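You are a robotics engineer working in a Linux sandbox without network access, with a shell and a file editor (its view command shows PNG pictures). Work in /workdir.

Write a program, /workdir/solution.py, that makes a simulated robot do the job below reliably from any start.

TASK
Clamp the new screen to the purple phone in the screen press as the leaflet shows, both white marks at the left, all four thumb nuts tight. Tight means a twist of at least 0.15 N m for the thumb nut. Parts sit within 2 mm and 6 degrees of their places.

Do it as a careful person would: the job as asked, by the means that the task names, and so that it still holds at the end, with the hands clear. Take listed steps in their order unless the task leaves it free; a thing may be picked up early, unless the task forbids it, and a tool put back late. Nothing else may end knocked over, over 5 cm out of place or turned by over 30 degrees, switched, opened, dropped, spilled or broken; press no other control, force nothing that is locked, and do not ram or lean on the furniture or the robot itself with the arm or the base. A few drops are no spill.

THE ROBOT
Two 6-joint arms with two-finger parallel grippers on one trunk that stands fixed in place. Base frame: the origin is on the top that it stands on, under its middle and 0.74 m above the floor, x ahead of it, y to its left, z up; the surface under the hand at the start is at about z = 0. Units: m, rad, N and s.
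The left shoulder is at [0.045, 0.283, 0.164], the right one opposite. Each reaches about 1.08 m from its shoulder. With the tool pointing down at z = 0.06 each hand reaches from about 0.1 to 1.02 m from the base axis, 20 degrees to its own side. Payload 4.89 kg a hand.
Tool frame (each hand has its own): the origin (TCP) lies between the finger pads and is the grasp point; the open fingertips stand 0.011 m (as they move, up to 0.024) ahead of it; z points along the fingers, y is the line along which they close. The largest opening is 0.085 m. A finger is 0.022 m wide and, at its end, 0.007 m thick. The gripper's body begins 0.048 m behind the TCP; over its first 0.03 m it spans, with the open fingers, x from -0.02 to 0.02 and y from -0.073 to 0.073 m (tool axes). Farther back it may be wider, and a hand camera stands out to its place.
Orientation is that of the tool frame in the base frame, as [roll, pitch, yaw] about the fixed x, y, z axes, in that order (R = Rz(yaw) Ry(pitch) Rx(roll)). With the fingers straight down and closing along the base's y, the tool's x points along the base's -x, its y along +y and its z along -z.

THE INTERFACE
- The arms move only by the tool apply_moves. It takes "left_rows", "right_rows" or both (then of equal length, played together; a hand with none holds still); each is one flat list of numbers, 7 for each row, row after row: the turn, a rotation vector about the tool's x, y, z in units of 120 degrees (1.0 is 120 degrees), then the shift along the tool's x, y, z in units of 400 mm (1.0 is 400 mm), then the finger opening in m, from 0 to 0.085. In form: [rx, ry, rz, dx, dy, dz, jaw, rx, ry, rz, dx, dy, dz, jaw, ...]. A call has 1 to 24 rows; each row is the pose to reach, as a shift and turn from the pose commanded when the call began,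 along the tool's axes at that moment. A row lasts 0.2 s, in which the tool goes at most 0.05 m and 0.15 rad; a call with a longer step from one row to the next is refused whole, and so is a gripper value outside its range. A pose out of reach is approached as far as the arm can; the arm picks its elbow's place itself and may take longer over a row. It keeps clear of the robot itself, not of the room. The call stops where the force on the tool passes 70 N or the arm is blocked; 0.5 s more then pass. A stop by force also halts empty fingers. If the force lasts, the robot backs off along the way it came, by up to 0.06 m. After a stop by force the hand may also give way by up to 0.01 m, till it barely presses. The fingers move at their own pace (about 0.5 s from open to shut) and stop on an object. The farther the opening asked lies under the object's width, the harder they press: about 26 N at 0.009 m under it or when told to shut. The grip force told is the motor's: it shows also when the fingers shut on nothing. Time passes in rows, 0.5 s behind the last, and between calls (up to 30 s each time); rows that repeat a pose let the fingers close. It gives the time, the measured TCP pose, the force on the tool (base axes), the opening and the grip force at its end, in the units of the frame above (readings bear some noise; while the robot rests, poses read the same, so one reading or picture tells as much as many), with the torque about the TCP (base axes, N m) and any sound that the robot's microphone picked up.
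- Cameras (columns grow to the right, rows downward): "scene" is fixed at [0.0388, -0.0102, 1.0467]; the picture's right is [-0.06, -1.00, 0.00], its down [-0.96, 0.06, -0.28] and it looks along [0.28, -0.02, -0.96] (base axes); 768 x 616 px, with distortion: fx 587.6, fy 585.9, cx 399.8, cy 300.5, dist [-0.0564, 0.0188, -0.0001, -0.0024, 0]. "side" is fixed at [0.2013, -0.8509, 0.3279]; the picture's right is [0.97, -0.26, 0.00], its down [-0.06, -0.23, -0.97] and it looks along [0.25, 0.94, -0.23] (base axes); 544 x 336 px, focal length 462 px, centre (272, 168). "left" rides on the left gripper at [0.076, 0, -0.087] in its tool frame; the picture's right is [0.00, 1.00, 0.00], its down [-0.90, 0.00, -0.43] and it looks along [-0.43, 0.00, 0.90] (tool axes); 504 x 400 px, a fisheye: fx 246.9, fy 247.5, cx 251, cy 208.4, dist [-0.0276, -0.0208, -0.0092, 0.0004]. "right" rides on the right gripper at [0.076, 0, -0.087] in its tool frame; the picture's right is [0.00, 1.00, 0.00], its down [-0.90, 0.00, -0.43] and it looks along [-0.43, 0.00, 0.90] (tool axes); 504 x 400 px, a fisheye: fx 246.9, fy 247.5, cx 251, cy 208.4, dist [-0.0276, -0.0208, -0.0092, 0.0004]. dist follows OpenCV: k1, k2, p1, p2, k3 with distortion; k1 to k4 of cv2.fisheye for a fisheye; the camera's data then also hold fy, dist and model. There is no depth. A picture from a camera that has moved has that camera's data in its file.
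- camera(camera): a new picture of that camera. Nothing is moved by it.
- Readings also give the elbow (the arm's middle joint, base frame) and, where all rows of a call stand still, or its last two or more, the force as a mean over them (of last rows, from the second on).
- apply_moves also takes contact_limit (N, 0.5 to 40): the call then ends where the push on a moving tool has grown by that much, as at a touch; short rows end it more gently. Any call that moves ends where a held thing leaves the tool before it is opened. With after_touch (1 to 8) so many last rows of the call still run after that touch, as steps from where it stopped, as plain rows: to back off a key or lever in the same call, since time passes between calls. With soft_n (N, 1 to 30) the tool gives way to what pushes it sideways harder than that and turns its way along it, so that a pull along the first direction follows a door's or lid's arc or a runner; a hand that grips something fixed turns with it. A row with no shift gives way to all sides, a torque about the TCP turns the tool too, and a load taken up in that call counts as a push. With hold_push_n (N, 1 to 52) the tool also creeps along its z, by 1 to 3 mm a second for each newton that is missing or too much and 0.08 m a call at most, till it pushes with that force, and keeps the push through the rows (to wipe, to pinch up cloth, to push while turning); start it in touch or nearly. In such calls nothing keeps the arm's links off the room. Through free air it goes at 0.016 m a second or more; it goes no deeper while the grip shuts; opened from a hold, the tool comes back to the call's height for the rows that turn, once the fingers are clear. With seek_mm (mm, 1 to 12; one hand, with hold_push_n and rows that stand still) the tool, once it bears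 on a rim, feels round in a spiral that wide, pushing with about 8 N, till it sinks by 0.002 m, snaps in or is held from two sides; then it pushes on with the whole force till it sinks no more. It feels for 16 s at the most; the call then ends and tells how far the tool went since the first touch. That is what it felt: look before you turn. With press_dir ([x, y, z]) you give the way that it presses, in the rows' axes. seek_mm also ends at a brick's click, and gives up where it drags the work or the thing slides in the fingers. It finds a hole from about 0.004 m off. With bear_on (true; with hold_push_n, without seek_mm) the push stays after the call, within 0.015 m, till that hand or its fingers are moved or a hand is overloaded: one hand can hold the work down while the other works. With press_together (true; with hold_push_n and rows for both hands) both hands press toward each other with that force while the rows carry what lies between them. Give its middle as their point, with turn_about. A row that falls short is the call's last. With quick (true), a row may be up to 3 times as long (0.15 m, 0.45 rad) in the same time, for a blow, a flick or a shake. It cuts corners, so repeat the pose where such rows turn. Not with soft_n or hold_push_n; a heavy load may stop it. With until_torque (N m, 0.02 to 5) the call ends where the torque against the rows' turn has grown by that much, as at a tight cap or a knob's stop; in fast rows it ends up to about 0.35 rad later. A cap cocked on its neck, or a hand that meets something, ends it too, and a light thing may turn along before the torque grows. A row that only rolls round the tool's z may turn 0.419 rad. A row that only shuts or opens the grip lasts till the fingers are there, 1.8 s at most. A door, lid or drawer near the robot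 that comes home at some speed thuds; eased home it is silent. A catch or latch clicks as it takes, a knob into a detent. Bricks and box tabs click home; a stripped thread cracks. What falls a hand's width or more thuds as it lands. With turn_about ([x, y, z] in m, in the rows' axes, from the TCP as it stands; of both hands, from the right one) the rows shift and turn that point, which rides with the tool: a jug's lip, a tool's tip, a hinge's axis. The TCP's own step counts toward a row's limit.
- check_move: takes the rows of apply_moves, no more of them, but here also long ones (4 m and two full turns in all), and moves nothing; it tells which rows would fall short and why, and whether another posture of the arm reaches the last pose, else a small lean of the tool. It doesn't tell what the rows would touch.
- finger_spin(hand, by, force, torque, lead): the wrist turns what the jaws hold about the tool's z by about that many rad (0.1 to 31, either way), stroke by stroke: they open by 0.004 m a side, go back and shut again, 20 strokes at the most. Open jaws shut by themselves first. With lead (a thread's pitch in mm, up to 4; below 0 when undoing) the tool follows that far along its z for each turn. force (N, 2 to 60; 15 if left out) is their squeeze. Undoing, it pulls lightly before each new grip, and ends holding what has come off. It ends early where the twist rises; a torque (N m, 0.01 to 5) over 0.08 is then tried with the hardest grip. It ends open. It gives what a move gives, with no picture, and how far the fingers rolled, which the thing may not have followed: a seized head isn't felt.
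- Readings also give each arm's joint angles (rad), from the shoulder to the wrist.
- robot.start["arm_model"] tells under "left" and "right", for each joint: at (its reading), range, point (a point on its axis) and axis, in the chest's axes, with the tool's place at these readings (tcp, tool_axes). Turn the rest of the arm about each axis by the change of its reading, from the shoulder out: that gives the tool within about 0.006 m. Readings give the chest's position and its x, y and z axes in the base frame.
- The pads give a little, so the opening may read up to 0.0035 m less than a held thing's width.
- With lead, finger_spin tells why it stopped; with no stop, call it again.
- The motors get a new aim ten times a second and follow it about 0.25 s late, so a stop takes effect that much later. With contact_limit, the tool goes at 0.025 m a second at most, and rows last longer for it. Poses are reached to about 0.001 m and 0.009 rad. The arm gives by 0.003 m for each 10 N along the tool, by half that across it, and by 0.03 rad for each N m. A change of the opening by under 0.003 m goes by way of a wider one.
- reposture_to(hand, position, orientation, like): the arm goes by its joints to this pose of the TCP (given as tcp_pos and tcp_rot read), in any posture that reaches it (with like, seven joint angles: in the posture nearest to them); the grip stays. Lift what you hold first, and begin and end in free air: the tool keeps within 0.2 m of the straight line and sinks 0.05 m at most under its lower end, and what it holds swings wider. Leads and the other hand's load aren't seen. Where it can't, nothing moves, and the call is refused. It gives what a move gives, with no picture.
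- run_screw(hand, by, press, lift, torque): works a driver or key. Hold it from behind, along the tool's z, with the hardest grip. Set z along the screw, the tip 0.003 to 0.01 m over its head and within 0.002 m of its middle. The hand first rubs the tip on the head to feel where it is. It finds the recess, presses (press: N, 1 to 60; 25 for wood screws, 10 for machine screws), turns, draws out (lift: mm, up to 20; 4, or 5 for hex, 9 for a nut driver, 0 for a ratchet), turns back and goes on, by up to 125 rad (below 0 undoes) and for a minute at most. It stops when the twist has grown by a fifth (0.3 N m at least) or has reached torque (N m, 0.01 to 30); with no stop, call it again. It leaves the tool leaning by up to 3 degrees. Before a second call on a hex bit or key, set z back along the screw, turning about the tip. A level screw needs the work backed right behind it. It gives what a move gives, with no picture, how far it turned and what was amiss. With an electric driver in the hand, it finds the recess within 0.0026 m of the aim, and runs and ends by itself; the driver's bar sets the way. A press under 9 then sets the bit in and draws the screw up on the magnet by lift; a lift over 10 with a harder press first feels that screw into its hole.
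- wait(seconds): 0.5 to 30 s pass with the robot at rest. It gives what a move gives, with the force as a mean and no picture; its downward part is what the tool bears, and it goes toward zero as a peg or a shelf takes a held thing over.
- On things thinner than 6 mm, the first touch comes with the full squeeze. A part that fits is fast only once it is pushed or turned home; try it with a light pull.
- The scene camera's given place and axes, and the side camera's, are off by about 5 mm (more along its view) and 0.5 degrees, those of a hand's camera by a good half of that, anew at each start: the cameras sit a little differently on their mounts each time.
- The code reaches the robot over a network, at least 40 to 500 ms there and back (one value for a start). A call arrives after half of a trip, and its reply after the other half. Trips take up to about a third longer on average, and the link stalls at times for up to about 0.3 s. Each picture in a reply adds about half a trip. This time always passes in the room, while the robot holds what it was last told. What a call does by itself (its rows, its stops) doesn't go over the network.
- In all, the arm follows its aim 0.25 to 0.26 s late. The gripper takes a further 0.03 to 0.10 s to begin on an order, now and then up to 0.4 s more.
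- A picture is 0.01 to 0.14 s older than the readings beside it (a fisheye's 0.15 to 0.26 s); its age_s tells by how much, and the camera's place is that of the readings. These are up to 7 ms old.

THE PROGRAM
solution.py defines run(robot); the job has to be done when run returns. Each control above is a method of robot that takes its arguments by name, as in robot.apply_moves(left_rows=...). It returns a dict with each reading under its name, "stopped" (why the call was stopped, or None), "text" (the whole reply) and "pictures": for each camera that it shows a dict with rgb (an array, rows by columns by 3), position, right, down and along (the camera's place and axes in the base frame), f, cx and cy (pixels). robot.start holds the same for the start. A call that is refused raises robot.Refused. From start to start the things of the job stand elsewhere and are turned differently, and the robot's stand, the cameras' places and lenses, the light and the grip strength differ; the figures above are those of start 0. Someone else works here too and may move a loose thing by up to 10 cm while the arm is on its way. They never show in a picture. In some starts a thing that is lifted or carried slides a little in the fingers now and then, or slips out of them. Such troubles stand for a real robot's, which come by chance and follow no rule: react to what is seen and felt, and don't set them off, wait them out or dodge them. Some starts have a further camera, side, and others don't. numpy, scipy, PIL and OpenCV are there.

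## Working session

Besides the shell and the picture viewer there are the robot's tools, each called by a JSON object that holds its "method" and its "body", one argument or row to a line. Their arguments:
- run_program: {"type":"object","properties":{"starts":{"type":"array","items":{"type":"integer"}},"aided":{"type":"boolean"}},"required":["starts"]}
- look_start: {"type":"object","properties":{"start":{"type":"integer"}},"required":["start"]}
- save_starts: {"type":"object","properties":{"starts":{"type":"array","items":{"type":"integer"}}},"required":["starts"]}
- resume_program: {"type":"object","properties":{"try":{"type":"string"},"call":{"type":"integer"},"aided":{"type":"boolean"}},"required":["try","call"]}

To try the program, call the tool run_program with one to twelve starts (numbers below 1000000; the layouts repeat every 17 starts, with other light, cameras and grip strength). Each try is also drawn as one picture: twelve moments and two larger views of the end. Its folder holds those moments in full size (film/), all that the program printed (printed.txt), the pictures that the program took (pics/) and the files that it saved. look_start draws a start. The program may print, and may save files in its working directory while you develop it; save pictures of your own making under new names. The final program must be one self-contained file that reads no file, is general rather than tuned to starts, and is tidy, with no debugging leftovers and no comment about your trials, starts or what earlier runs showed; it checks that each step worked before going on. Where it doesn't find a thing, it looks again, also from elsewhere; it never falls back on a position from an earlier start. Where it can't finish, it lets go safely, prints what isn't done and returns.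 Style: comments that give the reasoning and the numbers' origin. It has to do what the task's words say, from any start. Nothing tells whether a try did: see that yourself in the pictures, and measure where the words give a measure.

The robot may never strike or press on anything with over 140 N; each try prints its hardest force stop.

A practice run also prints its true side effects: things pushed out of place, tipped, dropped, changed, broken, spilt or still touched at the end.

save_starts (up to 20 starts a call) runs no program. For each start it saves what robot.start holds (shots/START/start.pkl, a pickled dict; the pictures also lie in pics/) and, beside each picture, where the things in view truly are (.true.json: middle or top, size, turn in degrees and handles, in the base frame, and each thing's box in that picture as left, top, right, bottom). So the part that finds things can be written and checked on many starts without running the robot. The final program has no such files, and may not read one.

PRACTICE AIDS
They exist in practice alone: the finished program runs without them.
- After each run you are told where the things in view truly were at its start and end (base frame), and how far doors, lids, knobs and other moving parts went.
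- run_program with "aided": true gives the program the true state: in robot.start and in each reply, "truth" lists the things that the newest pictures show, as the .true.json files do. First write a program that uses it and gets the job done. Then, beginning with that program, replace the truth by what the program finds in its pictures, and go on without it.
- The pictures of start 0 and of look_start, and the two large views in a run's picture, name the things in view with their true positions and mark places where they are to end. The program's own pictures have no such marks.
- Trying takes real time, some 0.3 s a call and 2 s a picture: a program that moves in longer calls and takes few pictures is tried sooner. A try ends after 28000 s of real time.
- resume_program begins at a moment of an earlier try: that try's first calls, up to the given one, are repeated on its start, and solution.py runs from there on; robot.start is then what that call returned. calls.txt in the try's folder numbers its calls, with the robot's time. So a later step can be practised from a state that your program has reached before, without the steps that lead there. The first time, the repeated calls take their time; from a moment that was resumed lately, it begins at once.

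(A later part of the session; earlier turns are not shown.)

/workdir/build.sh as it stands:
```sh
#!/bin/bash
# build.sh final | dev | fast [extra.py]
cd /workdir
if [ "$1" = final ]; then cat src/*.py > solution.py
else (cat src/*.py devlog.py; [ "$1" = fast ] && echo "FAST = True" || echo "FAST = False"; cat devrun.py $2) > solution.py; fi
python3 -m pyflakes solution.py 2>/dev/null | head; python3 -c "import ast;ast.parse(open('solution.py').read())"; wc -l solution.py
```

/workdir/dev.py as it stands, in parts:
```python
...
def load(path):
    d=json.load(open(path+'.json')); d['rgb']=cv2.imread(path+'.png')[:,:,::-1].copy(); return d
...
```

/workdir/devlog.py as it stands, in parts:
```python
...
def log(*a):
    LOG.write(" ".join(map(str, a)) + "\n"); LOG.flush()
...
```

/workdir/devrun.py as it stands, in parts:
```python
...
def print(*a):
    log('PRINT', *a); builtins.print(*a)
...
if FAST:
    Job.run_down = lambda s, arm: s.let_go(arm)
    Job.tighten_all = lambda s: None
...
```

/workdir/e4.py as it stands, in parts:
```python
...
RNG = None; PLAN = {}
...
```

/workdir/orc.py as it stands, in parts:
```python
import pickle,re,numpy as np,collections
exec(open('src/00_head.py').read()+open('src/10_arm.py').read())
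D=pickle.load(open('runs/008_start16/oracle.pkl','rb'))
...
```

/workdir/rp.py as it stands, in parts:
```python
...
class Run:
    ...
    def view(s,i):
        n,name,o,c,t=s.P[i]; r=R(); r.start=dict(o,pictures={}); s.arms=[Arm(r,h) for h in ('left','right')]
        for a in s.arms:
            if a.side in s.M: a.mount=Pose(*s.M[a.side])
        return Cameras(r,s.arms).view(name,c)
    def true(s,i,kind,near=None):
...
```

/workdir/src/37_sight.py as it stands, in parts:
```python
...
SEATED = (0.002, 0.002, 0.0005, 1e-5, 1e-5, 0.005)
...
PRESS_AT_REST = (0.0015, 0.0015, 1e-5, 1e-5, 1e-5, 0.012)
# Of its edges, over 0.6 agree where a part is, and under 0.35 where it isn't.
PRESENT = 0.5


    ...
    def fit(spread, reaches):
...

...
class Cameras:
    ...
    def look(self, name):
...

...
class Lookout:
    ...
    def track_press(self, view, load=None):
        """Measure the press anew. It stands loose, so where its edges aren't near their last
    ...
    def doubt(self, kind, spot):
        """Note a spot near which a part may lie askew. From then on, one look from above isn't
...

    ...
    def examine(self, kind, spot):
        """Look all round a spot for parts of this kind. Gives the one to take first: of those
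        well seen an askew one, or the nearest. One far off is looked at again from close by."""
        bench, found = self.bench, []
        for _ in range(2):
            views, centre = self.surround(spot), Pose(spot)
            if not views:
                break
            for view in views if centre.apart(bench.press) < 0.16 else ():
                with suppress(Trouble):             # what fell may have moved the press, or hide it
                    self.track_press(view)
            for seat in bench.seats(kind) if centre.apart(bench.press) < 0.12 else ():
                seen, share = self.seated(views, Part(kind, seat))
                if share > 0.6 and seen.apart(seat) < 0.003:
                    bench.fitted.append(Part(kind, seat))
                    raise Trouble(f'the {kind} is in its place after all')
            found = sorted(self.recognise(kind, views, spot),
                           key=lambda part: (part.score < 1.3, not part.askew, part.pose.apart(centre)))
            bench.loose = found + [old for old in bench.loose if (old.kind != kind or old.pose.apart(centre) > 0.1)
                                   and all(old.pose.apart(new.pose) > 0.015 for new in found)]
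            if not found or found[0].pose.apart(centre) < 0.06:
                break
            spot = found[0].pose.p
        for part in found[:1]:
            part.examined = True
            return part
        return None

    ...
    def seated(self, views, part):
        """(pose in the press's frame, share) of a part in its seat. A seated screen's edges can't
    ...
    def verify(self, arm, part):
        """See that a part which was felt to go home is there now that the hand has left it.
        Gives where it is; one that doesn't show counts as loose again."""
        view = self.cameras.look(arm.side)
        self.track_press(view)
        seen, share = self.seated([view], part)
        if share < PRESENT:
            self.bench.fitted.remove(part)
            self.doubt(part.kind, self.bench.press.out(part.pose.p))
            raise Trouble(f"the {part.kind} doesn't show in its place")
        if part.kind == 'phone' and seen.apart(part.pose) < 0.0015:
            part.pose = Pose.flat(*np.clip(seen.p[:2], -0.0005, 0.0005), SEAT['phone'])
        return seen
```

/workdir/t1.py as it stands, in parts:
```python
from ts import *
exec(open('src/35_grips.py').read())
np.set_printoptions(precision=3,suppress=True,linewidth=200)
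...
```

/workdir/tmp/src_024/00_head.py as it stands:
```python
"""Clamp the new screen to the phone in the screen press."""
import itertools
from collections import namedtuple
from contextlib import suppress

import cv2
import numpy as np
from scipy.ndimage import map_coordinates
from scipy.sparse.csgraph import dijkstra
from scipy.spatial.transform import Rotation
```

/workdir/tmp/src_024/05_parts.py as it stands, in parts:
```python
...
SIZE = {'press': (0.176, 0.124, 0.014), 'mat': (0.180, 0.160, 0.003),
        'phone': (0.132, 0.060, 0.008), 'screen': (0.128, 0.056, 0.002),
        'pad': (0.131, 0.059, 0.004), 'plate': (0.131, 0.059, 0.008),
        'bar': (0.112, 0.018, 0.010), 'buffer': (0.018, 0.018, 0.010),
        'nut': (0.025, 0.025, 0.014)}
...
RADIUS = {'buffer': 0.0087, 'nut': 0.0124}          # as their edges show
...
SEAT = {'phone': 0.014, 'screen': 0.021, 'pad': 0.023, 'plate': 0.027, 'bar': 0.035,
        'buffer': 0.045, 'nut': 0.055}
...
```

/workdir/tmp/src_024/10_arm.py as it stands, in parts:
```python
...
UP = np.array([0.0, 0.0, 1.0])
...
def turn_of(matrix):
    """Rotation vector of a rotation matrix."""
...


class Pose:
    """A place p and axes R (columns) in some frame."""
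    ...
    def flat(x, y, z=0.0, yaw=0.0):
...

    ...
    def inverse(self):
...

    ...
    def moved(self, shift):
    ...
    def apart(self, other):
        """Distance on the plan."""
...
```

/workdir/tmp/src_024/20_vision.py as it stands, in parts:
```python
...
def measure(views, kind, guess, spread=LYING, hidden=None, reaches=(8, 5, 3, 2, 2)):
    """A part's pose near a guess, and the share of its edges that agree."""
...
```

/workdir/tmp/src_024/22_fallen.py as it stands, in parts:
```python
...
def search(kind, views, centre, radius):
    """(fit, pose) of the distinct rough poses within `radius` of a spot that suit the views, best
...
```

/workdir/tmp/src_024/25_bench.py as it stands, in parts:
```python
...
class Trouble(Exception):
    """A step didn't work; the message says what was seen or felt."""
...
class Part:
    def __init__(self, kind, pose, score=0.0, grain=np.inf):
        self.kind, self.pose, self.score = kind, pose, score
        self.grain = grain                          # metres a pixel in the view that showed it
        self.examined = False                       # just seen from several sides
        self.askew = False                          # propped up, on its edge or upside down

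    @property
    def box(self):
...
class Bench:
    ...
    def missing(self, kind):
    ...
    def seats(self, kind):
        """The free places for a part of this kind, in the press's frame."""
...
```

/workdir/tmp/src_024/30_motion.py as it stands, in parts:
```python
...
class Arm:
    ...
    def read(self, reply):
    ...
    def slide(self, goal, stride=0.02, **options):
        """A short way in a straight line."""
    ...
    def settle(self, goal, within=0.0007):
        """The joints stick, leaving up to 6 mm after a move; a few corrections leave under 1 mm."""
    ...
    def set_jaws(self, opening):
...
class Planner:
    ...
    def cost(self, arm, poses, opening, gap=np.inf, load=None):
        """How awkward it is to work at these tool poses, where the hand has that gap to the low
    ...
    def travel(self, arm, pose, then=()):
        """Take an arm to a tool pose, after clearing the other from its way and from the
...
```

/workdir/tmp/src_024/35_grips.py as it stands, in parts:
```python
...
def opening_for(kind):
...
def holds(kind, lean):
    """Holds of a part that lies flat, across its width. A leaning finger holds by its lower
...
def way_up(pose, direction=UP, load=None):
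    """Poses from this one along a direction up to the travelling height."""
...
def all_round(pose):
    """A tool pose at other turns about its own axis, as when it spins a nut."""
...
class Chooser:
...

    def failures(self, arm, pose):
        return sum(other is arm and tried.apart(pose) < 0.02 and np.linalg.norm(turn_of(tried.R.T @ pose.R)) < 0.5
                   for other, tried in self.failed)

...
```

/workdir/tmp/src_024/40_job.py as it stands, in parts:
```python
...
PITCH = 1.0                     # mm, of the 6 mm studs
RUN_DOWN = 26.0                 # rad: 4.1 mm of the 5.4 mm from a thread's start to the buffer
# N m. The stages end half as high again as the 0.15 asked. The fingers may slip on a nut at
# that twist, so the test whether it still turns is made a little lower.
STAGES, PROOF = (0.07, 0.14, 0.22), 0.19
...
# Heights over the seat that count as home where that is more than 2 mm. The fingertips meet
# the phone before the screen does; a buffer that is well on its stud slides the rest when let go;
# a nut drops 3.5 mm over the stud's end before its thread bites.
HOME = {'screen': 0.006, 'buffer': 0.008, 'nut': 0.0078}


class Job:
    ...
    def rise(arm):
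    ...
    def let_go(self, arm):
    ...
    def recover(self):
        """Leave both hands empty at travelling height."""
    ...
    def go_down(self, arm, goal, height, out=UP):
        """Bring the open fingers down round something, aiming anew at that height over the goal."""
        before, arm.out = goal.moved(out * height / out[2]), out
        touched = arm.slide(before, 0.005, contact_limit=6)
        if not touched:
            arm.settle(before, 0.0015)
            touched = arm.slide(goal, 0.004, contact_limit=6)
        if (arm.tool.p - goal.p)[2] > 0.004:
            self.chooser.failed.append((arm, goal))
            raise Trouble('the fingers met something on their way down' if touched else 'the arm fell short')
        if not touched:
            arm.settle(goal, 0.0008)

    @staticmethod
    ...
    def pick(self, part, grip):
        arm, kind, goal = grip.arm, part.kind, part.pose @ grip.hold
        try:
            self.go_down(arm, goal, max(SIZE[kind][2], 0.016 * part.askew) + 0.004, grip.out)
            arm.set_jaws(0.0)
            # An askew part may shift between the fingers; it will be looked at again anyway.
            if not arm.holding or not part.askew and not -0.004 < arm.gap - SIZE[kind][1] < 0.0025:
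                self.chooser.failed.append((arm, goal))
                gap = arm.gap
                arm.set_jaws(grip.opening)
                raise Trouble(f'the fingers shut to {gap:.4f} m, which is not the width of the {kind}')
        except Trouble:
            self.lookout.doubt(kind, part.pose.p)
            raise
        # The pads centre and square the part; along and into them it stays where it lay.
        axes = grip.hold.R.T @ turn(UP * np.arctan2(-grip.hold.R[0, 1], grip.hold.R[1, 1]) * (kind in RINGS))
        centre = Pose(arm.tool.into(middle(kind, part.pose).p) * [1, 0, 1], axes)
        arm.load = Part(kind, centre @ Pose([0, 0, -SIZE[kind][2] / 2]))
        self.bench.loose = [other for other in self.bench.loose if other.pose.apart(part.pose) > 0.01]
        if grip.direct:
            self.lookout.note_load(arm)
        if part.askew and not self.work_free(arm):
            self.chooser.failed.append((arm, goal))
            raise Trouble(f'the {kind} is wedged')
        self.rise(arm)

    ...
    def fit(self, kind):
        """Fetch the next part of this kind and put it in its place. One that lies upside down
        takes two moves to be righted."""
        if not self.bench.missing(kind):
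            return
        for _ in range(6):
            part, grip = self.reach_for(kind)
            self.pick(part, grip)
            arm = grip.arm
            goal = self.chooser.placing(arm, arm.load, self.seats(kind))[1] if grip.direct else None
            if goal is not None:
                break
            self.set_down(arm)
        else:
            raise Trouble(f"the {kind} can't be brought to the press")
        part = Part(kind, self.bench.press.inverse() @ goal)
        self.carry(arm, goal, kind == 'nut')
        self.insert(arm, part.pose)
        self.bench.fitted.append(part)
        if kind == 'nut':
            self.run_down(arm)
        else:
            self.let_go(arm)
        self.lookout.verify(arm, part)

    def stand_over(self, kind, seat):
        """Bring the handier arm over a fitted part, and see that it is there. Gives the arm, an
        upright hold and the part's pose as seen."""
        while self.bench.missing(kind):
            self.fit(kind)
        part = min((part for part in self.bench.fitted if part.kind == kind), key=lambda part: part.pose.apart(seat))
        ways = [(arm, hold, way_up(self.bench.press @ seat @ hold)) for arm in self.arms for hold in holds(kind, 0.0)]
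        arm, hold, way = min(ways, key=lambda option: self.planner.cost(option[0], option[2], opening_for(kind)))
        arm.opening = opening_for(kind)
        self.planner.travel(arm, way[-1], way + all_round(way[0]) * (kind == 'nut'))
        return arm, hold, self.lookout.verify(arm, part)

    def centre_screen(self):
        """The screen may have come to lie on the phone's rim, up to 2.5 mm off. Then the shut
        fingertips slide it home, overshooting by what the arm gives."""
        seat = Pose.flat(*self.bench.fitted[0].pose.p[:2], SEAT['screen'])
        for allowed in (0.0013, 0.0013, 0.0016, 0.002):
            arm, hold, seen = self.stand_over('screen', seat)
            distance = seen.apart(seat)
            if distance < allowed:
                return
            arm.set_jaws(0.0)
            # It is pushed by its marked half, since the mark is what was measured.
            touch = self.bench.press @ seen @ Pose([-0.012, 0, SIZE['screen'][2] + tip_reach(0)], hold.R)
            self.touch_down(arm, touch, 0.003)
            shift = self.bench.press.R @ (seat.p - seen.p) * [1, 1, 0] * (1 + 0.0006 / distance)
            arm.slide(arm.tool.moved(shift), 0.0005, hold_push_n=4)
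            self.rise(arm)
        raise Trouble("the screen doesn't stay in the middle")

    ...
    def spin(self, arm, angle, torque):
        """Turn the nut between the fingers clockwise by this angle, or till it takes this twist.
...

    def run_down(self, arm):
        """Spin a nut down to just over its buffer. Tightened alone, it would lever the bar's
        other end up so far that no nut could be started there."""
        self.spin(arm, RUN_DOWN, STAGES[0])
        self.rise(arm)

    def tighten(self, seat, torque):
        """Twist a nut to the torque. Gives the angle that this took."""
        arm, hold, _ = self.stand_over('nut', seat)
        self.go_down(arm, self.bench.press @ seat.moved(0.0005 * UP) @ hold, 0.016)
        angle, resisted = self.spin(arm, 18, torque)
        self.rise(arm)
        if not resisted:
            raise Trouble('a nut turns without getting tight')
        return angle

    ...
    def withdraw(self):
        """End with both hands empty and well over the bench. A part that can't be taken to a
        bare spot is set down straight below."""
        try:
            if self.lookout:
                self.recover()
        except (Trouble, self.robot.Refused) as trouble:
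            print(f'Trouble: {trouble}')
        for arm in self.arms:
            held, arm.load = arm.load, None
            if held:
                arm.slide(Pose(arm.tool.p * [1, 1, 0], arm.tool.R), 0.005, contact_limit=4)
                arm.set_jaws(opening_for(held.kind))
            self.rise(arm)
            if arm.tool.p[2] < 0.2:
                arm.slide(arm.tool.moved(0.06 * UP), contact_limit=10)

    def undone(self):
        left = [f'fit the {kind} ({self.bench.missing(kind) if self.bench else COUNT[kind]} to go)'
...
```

View /workdir/tmp/a.png

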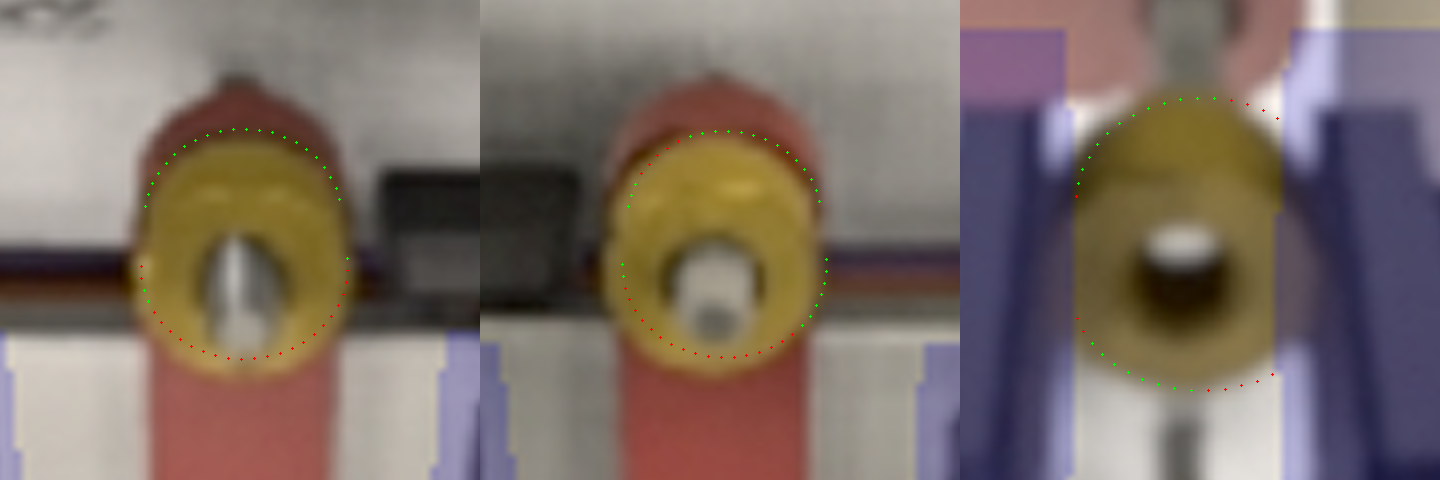

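```bash
cd /workdir; cat > t12.py <<'E'
exec(open('/workdir/rp.py').read())
import re
out={}
for name in ('024_start61','024_start62','024_start63','024_start64','024_start66','024_start67'):
    r=Run(name); L=open(f'runs/{name}/log.txt').read().split('\n'); pic=None; last=None
    for k,l in enumerate(L):
        m=re.search(r'camera \w+ pic (\d+)',l)
        if m: pic=int(m.group(1))
        m=re.search(r'measure buffer 0.002 d=\[(.*?)\].* at \[(.*?)\]',l)
        if m: last=np.array(eval(m.group(2)))/1000-0*np.array(eval(m.group(1)))/1000
        if 'seated' in l and 'buffer' in l and 'multi' not in l:
            v=r.view(pic); row=[]
            t=r.true(pic,'buffer',last)
            for rad in (.0087,.009,.0093,.0096):
                RADIUS['buffer']=rad
                p,s=measure([v],'buffer',Pose([*last[:2],SEAT['buffer']]),SEATED,reaches=(5,3,2,2)); out.setdefault(rad,[]).append(s)
for rad,s in out.items(): print(rad,np.sort(s))
E
python3 t12.py
```

```text
0.0087 [0.52 0.56 0.62 0.67 0.67 0.69 0.69 0.71 0.71 0.71 0.71 0.75 0.75 0.79 0.79 0.79 0.83 0.85 0.88 0.88 0.92 0.96 0.98 1.  ]
0.009 [0.54 0.54 0.6  0.62 0.65 0.67 0.69 0.69 0.71 0.75 0.75 0.77 0.79 0.79 0.79 0.79 0.81 0.83 0.83 0.83 0.85 0.92 0.96 0.98]
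0.0093 [0.48 0.48 0.52 0.54 0.56 0.58 0.58 0.6  0.62 0.62 0.67 0.69 0.71 0.73 0.75 0.75 0.77 0.77 0.77 0.77 0.83 0.9  0.92 1.  ]
0.0096 [0.33 0.4  0.42 0.46 0.46 0.5  0.52 0.54 0.54 0.58 0.58 0.62 0.62 0.67 0.73 0.75 0.79 0.79 0.81 0.83 0.85 0.85 0.85 0.96]
```

```bash
cd /workdir; cat runs/*/log.txt | grep -E "^#[0-9]+ t=" | sed -E 's/.*gap=[-0-9.]+ [-0-9.]+ //' | sed -E 's/\{.*//; s/[0-9]+(\.[0-9]+)?/N/g' | sort | uniq -c | sort -rn | cut -c1-220; grep -h REFUSED runs/*/log.txt | sed -E 's/[0-9]+(\.[0-9]+)?/N/g' | sort | uniq -c | cut -c1-250
```

```text
  15455  
    176 stopped in row N (left hand): the force on the tool changed by as much as was asked; the commanded pose now lies on the row's line, as far along as the tool got 
    152 the twist at the wrist rose to the torque asked for 
    105 stopped in row N (right hand): the force on the tool changed by as much as was asked; the commanded pose now lies on the row's line, as far along as the tool got 
     82 stopped in row N (left hand): the held thing left the tool; the commanded pose is now the measured one 
     53 stopped in row N (left hand): the arm was blocked (forearm on something outside); the commanded pose is now the measured one 
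     14 stopped in row N (left hand): it sank and bears again, or is held from two sides; the commanded pose is now the measured one 
     12 stopped in row N (left hand): the arm was blocked; the commanded pose is now the measured one 
      9 stopped in row N (right hand): it sank and bears again, or is held from two sides; the commanded pose is now the measured one 
      6 the grip shut on nothing 
      6 stopped in row N (right hand): the held thing left the tool; the commanded pose is now the measured one 
      4 it turns too hard, or the strokes slip, at about N N m 
      2 the jaws are shut, and hold nothing 
      2 stopped in row N (right hand): the force on the tool passed its limit at N N (the readings are from after the stop); the commanded pose is now the measured one 
      2 stopped in row N (left hand): the force on the tool passed its limit at N N (the readings are from after the stop); the commanded pose is now the measured one 
```

```bash
cd /workdir; grep -lE "blocked|outside" runs/*/log.txt | tr '\n' ' '; echo; grep -hE "PRINT" runs/01[6-9]*/log.txt runs/02*/log.txt | sed -E 's/[0-9]+(\.[0-9]+)?/N/g' | sort | uniq -c | sort -rn | cut -c1-200; cat e4.py e5.py mk.py
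```

```text
runs/024_start15/log.txt 
     17 PRINT Trouble: the fingers met something on their way down
     13 PRINT Trouble: the screen slipped out of the fingers
     13 PRINT Trouble: the fingers shut to N m, which is not the width of the screen
     12 PRINT Trouble: no arm can grip the screen
      8 PRINT Trouble: the phone slipped out of the fingers
      6 PRINT Trouble: the pad slipped out of the fingers
      6 PRINT Trouble: the fingers shut to N m, which is not the width of the nut
      5 PRINT Trouble: the nut doesn't go into its place
      5 PRINT Trouble: a phone can't be found
      5 PRINT Trouble: a pad can't be found
      5 PRINT Giving up: N tries failed. Not done: fit the screen (N to go), fit the pad (N to go), fit the plate (N to go), tighten the nuts.
      4 PRINT Trouble: the nut slipped out of the fingers
      4 PRINT Trouble: the buffer slipped out of the fingers
      4 PRINT Trouble: the bar slipped out of the fingers
      4 PRINT Trouble: no clear way for the right arm
      3 PRINT Trouble: the plate slipped out of the fingers
      3 PRINT Trouble: the nut doesn't show in its place
      3 PRINT Trouble: no arm can grip the nut
      2 PRINT Trouble: what looked like a nut has other edges
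      2 PRINT Trouble: turning a nut was stopped (the grip shut on nothing)
      2 PRINT Trouble: the screen is in its place after all
      2 PRINT Trouble: the fingers shut to N m, which is not the width of the buffer
      2 PRINT Trouble: the fingers shut to N m, which is not the width of the bar
      2 PRINT Giving up: N tries failed. Not done: fit the nut (N to go), tighten the nuts.
      1 PRINT Trouble: the screen's edges aren't those of one that lies flat
      1 PRINT Trouble: the phone doesn't go into its place
      1 PRINT Trouble: the buffer's edges aren't those of one that lies flat
      1 PRINT Trouble: the buffer met something on its way down
      1 PRINT Trouble: not flat
      1 PRINT Trouble: no arm can grip the phone
      1 PRINT Trouble: a screen can't be found
      1 PRINT Trouble: a nut turns without getting tight
      1 PRINT Giving up: the nuts keep turning. Not done: tighten the nuts.
      1 PRINT Giving up: N tries failed. Not done: fit the phone (N to go), fit the screen (N to go), fit the pad (N to go), fit the plate (N to go), fit the bar (N to go), fit the buffer (N to go), f
      1 PRINT Giving up: N tries failed. Not done: fit the pad (N to go), fit the plate (N to go), fit the bar (N to go), fit the buffer (N to go), fit the nut (N to go), tighten the nuts.
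# injected drops within the real flow
RNG = None; PLAN = {}
_carry, _play, _setdown = Job.carry, Arm.play, Job.set_down
def carry(s, arm, seat, spins=False):
    kind = arm.load.kind; arm.inject = None
    if PLAN.get(kind, 0) > 0 and seat.p[2] > 0.012 and seat.apart(s.bench.press) < 0.07:
        PLAN[kind] -= 1
        goal = way_up(seat @ arm.load.pose.inverse(), UP, arm.load)[-1]
        arm.inject = (goal, RNG.uniform(0.02, max(0.03, min(REACH, arm.tool.apart(goal)))))
    _carry(s, arm, seat, spins); arm.inject = None
def play(arm, poses, **o):
    inj = getattr(arm, 'inject', None)
    j = next((i for i, p in enumerate(poses) if p.apart(inj[0]) <= inj[1]), None) if inj and arm.load else None
    if j is None: return _play(arm, poses, **o)
    arm.inject = None; poses = (list(poses) + list(poses[-1:]) * 2)[:j + 3]; rows = []
    for i, p in enumerate(poses):
        step = arm.tool.inverse() @ p
        rows += [*turn_of(step.R) / np.radians(120), *step.p / 0.4, min(OPEN, opening_for(arm.load.kind) + 0.01) if i >= j else 0.0]
    arm.read(arm.robot.apply_moves(**{arm.side + '_rows': [float(v) for v in rows]}))
    log('INJECT', arm.load.kind, f'{inj[1]:.3f}'); return _play(arm, [arm.tool] * 3)
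Job.carry, Arm.play = carry, play
REACH = 0.2
_run0 = _run
def _run(robot):
    global RNG
    seed = int(abs(robot.start['left_tcp_pos'][0]) * 1e4 + abs(robot.start['right_tcp_pos'][1]) * 1e4); RNG = np.random.default_rng(seed)
    PLAN.update(phone=1, screen=1, pad=1, plate=1, bar=1, buffer=1, nut=2)
    _run0(robot)
# injected drops within the real flow
RNG = None; PLAN = {}
_carry, _play, _setdown = Job.carry, Arm.play, Job.set_down
def carry(s, arm, seat, spins=False):
    kind = arm.load.kind; arm.inject = None
    if PLAN.get(kind, 0) > 0 and seat.p[2] > 0.012 and seat.apart(s.bench.press) < 0.07:
        PLAN[kind] -= 1
        goal = way_up(seat @ arm.load.pose.inverse(), UP, arm.load)[-1]
        arm.inject = (goal, RNG.uniform(0.02, max(0.03, min(REACH, arm.tool.apart(goal)))))
    _carry(s, arm, seat, spins); arm.inject = None
def play(arm, poses, **o):
    inj = getattr(arm, 'inject', None)
    j = next((i for i, p in enumerate(poses) if p.apart(inj[0]) <= inj[1]), None) if inj and arm.load else None
    if j is None: return _play(arm, poses, **o)
    arm.inject = None; poses = (list(poses) + list(poses[-1:]) * 2)[:j + 3]; rows = []
    for i, p in enumerate(poses):
        step = arm.tool.inverse() @ p
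        rows += [*turn_of(step.R) / np.radians(120), *step.p / 0.4, min(OPEN, opening_for(arm.load.kind) + 0.01) if i >= j else 0.0]
    arm.read(arm.robot.apply_moves(**{arm.side + '_rows': [float(v) for v in rows]}))
    log('INJECT', arm.load.kind, f'{inj[1]:.3f}'); return _play(arm, [arm.tool] * 3)
Job.carry, Arm.play = carry, play
REACH = 0.2
_run0 = _run
def _run(robot):
    global RNG
    seed = int(abs(robot.start['left_tcp_pos'][0]) * 1e4 + abs(robot.start['right_tcp_pos'][1]) * 1e4); RNG = np.random.default_rng(seed)
    global ORDER
    if not any(NAMES.get(t['name']) == 'buffer' and t['centre'][0] < 0.16 and t['centre'][1] > 0.25 for t in robot.start['truth']):
        PLAN.update(phone=1, screen=3, pad=1, plate=1); ORDER = SLABS
    else: PLAN.update(screen=1)
    _run0(robot)
# mk.py OUT SRC starts... : an extra that runs SRC's _run only on these starts (the others run the real job)
import sys,pickle
keys=[tuple(pickle.load(open(f'shots/{s}/start.pkl','rb'))['left_tcp_pos']) for s in sys.argv[3:]]
src=open(sys.argv[2]).read()
open(sys.argv[1],'w').write('_real = _run\n'+src+f'\n_exp = _run\ndef _run(robot):\n    return (_exp if any(np.allclose(robot.start["left_tcp_pos"], k, atol=0.0006) for k in {keys}) else _real)(robot)\n')
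```

```bash
cd /workdir; python3 - <<'E'
def sub(p,old,new):
    s=open(p).read(); assert s.count(old)==1,(p,old,s.count(old)); open(p,'w').write(s.replace(old,new))
B='src/25_bench.py'; S='src/37_sight.py'; J='src/40_job.py'; M='src/30_motion.py'
sub(B,"""        self.askew = False                          # propped up, on its edge or upside down
""","""        self.askew = False                          # propped up, on its edge or upside down
        self.seen = None                            # where it showed in the press, once let go
""")
# sight
sub(S,"""# Of its edges, over 0.6 agree where a part is, and under 0.35 where it isn't.
PRESENT = 0.5
""","""# Of its edges, over 0.6 agree where a part is, and under 0.35 where it isn't. A seated buffer's
# are blurred by the red bar, but nothing else is yellow.
PRESENT, BUFFER_PRESENT = 0.5, 0.3
""")
sub(S,"""                seen, share = self.seated(views, Part(kind, seat))
                if share > 0.6 and seen.apart(seat) < 0.003:
                    bench.fitted.append(Part(kind, seat))
""","""                part = Part(kind, seat)
                part.seen, share = self.seated(views, part)
                if share > (BUFFER_PRESENT if kind == 'buffer' else 0.6) and part.seen.apart(seat) < 0.003:
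                    bench.fitted.append(part)
""")
sub(S,"""        \"\"\"See that a part which was felt to go home is there now that the hand has left it.
        Gives where it is; one that doesn't show counts as loose again.\"\"\"
        view = self.cameras.look(arm.side)
        self.track_press(view)
        seen, share = self.seated([view], part)
        if share < PRESENT:
            self.bench.fitted.remove(part)
            self.doubt(part.kind, self.bench.press.out(part.pose.p))
            raise Trouble(f"the {part.kind} doesn't show in its place")
        if part.kind == 'phone' and seen.apart(part.pose) < 0.0015:
            part.pose = Pose.flat(*np.clip(seen.p[:2], -0.0005, 0.0005), SEAT['phone'])
        return seen
""","""        \"\"\"See that a part which was felt to go home is there now that the hand has left it.
        One that doesn't show counts as loose again.\"\"\"
        view = self.cameras.look(arm.side)
        self.track_press(view)
        part.seen, share = self.seated([view], part)
        if share < (BUFFER_PRESENT if part.kind == 'buffer' else PRESENT):
            self.bench.fitted.remove(part)
            self.chooser.failed.append((arm, arm.tool))
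            self.doubt(part.kind, self.bench.press.out(part.pose.p))
            raise Trouble(f"the {part.kind} doesn't show in its place")
        if part.kind == 'phone' and part.seen.apart(part.pose) < 0.0015:
            part.pose = Pose.flat(*np.clip(part.seen.p[:2], -0.0005, 0.0005), SEAT['phone'])
""")
# motion
sub(M,"""        rows = []
        for pose in poses:
            step = self.tool.inverse() @ pose
            rows += [*turn_of(step.R) / np.radians(120), *step.p / 0.4, self.opening]
        rows = {self.side + '_rows': [float(value) for value in rows]}
        stopped = self.read(self.robot.apply_moves(**rows, **options))['stopped']
        if self.load and not self.holding:
            raise Trouble(f'the {self.load.kind} slipped out of the fingers')
        return stopped
""","""        way = [self.tool, *poses]
        stopped = self.send(poses, **options)
        if self.load and not self.holding:
            raise Trouble(f'the {self.load.kind} slipped out of the fingers')
        if stopped and 'blocked' in stopped:        # a link has met something: back the way it came
            reached = np.argmin([np.linalg.norm(pose.p - self.tool.p) for pose in way])
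            self.send(way[reached::-1][:4])
            raise Trouble(f'the {self.side} arm was blocked')
        return stopped

    def send(self, poses, **options):
        rows = []
        for pose in poses:
            step = self.tool.inverse() @ pose
            rows += [*turn_of(step.R) / np.radians(120), *step.p / 0.4, self.opening]
        rows = {self.side + '_rows': [float(value) for value in rows]}
        return self.read(self.robot.apply_moves(**rows, **options))['stopped']
""")
# job
sub(J,"""RUN_DOWN = 26.0                 # rad: 4.1 mm of the 5.4 mm from a thread's start to the buffer
""","""# A nut's thread bites 5.4 mm over its seat. It is first spun down to 1.3 mm over it, which the
# camera tells from the former within 1.2 mm.
THREAD_START, RUN_DOWN, STARTED = 0.0054, 0.0013, 0.0038
""")
sub(J,"""# the phone before the screen does; a buffer that is well on its stud slides the rest when let go;
# a nut drops 3.5 mm over the stud's end before its thread bites.
HOME = {'screen': 0.006, 'buffer': 0.008, 'nut': 0.0078}
""","""# the phone before the screen does; a bar or buffer that is well on its studs slides the rest when
# let go; a nut drops 3.5 mm over the stud's end before its thread bites.
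HOME = {'screen': 0.006, 'bar': 0.004, 'buffer': 0.008, 'nut': 0.0078}
""")
sub(J,"""        before, arm.out = goal.moved(out * height / out[2]), out
        touched = arm.slide(before, 0.005, contact_limit=6)
        if not touched:
            arm.settle(before, 0.0015)
            touched = arm.slide(goal, 0.004, contact_limit=6)
        if (arm.tool.p - goal.p)[2] > 0.004:
            self.chooser.failed.append((arm, goal))
            raise Trouble('the fingers met something on their way down' if touched else 'the arm fell short')
        if not touched:
            arm.settle(goal, 0.0008)
""","""        before, arm.out = goal.moved(out * height / out[2]), out
        with self.chooser.trying(arm, goal):
            touched = arm.slide(before, 0.005, contact_limit=6)
            if not touched:
                arm.settle(before, 0.0015)
                touched = arm.slide(goal, 0.004, contact_limit=6)
            if (arm.tool.p - goal.p)[2] > 0.004:
                raise Trouble('the fingers met something on their way down' if touched else 'the arm fell short')
            if not touched:
                arm.settle(goal, 0.0008)
""")
sub(J,"""        try:
            self.go_down(arm, goal, max(SIZE[kind][2], 0.016 * part.askew) + 0.004, grip.out)
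            arm.set_jaws(0.0)
            # An askew part may shift between the fingers; it will be looked at again anyway.
            if not arm.holding or not part.askew and not -0.004 < arm.gap - SIZE[kind][1] < 0.0025:
                self.chooser.failed.append((arm, goal))
                gap = arm.gap
                arm.set_jaws(grip.opening)
                raise Trouble(f'the fingers shut to {gap:.4f} m, which is not the width of the {kind}')
        except Trouble:
            self.lookout.doubt(kind, part.pose.p)
            raise
""","""        try:
            self.go_down(arm, goal, max(SIZE[kind][2], 0.016 * part.askew) + 0.004, grip.out)
            with self.chooser.trying(arm, goal):
                arm.set_jaws(0.0)
                gap = arm.gap
                # An askew part may shift between the fingers; it will be looked at again anyway.
                if not arm.holding or not part.askew and not -0.004 < gap - SIZE[kind][1] < 0.0025:
                    arm.set_jaws(grip.opening)
                    raise Trouble(f'the fingers shut to {gap:.4f} m, which is not the width of the {kind}')
        except Trouble:
            self.lookout.doubt(kind, part.pose.p)
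            raise
""")
sub(J,"""        takes two moves to be righted.\"\"\"
        if not self.bench.missing(kind):
""","""        takes two moves to be righted.\"\"\"
        self.confirm()
        if not self.bench.missing(kind):
""")
sub(J,"""            self.run_down(arm)
        else:
            self.let_go(arm)
        self.lookout.verify(arm, part)

    def stand_over(self, kind, seat):
        \"\"\"Bring the handier arm over a fitted part, and see that it is there. Gives the arm, an
        upright hold and the part's pose as seen.\"\"\"
        while self.bench.missing(kind):
            self.fit(kind)
        part = min((part for part in self.bench.fitted if part.kind == kind), key=lambda part: part.pose.apart(seat))
        ways = [(arm, hold, way_up(self.bench.press @ seat @ hold)) for arm in self.arms for hold in holds(kind, 0.0)]
        arm, hold, way = min(ways, key=lambda option: self.planner.cost(option[0], option[2], opening_for(kind)))
        arm.opening = opening_for(kind)
        self.planner.travel(arm, way[-1], way + all_round(way[0]) * (kind == 'nut'))
        return arm, hold, self.lookout.verify(arm, part)
""","""            self.run_down(arm, THREAD_START)
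        else:
            self.let_go(arm)
        self.lookout.verify(arm, part)
        self.confirm()

    def stand_over(self, part):
        \"\"\"Bring the handier arm over a fitted part, and see where it is. Gives the arm and an
        upright hold.\"\"\"
        def awkward(option):
            arm, _, way = option
            return self.planner.cost(arm, way, opening_for(part.kind)) + self.chooser.failures(arm, way[0])

        arm, hold, way = min(((arm, hold, way_up(self.bench.press @ part.pose @ hold))
                              for arm in self.arms for hold in holds(part.kind, 0.0)), key=awkward)
        arm.opening = opening_for(part.kind)
        self.planner.travel(arm, way[-1], way + all_round(way[0]) * (part.kind == 'nut'))
        self.lookout.verify(arm, part)
        return arm, hold

    def confirm(self):
        \"\"\"Look at any part whose fitting was cut short, and spin a nut again that hasn't gone
        down its thread.\"\"\"
        def unsure(part):
            return part.seen is None or part.kind == 'nut' and part.seen.p[2] - SEAT['nut'] > STARTED

        for part in list(filter(unsure, self.bench.fitted)):
            arm, hold = self.stand_over(part)
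            if unsure(part):
                height = min(part.seen.p[2] - SEAT['nut'], THREAD_START)
                self.go_down(arm, self.bench.press @ part.pose.moved(height * UP) @ hold, 0.016)
                self.run_down(arm, height)
                self.lookout.verify(arm, part)
            if unsure(part):
                raise Trouble("a nut doesn't take the thread")

    def fitted(self, kind, spot):
        \"\"\"The part in the press nearest to a spot there, after any that was lost is put back.\"\"\"
        self.confirm()
        while self.bench.missing(kind):
            self.fit(kind)
        return min((part for part in self.bench.fitted if part.kind == kind), key=lambda part: part.pose.apart(spot))
""")
sub(J,"""            arm, hold, seen = self.stand_over('screen', seat)
            distance = seen.apart(seat)
""","""            screen = self.fitted('screen', seat)
            arm, hold = self.stand_over(screen)
            seen, distance = screen.seen, screen.seen.apart(seat)
""")
sub(J,"""    def run_down(self, arm):
        \"\"\"Spin a nut down to just over its buffer. Tightened alone, it would lever the bar's
        other end up so far that no nut could be started there.\"\"\"
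        self.spin(arm, RUN_DOWN, STAGES[0])
""","""    def run_down(self, arm, height):
        \"\"\"Spin a nut down from this height to just over its buffer. Tightened alone, it would
        lever the bar's other end up so far that no nut could be started there.\"\"\"
        self.spin(arm, 2 * np.pi * (height - RUN_DOWN) * 1000 / PITCH, STAGES[0])
""")
sub(J,"""        arm, hold, _ = self.stand_over('nut', seat)
""","""        arm, hold = self.stand_over(self.fitted('nut', seat))
""")
sub(J,"""        try:
            if self.lookout:
                self.recover()
        except (Trouble, self.robot.Refused) as trouble:
            print(f'Trouble: {trouble}')
        for arm in self.arms:
            held, arm.load = arm.load, None
            if held:
                arm.slide(Pose(arm.tool.p * [1, 1, 0], arm.tool.R), 0.005, contact_limit=4)
                arm.set_jaws(opening_for(held.kind))
            self.rise(arm)
            if arm.tool.p[2] < 0.2:
                arm.slide(arm.tool.moved(0.06 * UP), contact_limit=10)
""","""        with suppress(Trouble, self.robot.Refused):
            if self.lookout:
                self.recover()
        for arm in self.arms:
            held, arm.load = arm.load, None
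            with suppress(Trouble, self.robot.Refused):
                if held:
                    arm.slide(Pose(arm.tool.p * [1, 1, 0], arm.tool.R), 0.005, contact_limit=4)
                    arm.set_jaws(opening_for(held.kind))
                self.rise(arm)
                if arm.tool.p[2] < 0.2:
                    arm.slide(arm.tool.moved(0.06 * UP), contact_limit=10)
""")
sub('src/35_grips.py',"""    def failures(self, arm, pose):
""","""    @contextmanager
    def trying(self, arm, pose):
        \"\"\"Holds any trouble within against this grip, so that the next try takes another.\"\"\"
        try:
            yield
        except Trouble:
            self.failed.append((arm, pose))
            raise

    def failures(self, arm, pose):
""")
sub('src/00_head.py',"from contextlib import suppress","from contextlib import contextmanager, suppress")
sub('devrun.py',"Job.run_down = lambda s, arm: s.let_go(arm)","Job.run_down = lambda s, arm, h: s.let_go(arm); STARTED = 1")
E
./build.sh dev
```

```text
2481 solution.py
```

```bash
cd /workdir; cat e4.py > e9.py; cat >> e9.py <<'E'
# screen set down off-centre; one nut not spun at first
_insert, _down, _centre = Job.insert, Job.run_down, Job.centre_screen
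SKIP = [1]
def insert(s, arm, seat):
    if arm.load.kind == 'screen':
        a = RNG.uniform(0, 2 * np.pi); off = 0.0024 * np.array([np.cos(a), np.sin(a), 0]); log('INJECT screen off', off); seat = seat.moved(off)
    _insert(s, arm, seat)
def run_down(s, arm, h):
    if SKIP and len(s.bench.seats('nut')) == 2:
        SKIP.pop(); log('INJECT no spin'); s.let_go(arm); return
    _down(s, arm, h)
def centre(s):
    log('== centre'); _centre(s); log('== centred')
_run1 = _run
def _run(robot):
    Job.insert, Job.run_down, Job.centre_screen = insert, run_down, centre
    _run1(robot)
E
python3 mk.py tmp/x.py e9.py 17 20 22 26 35; ./build.sh dev tmp/x.py
```

```text
2531 solution.py
```

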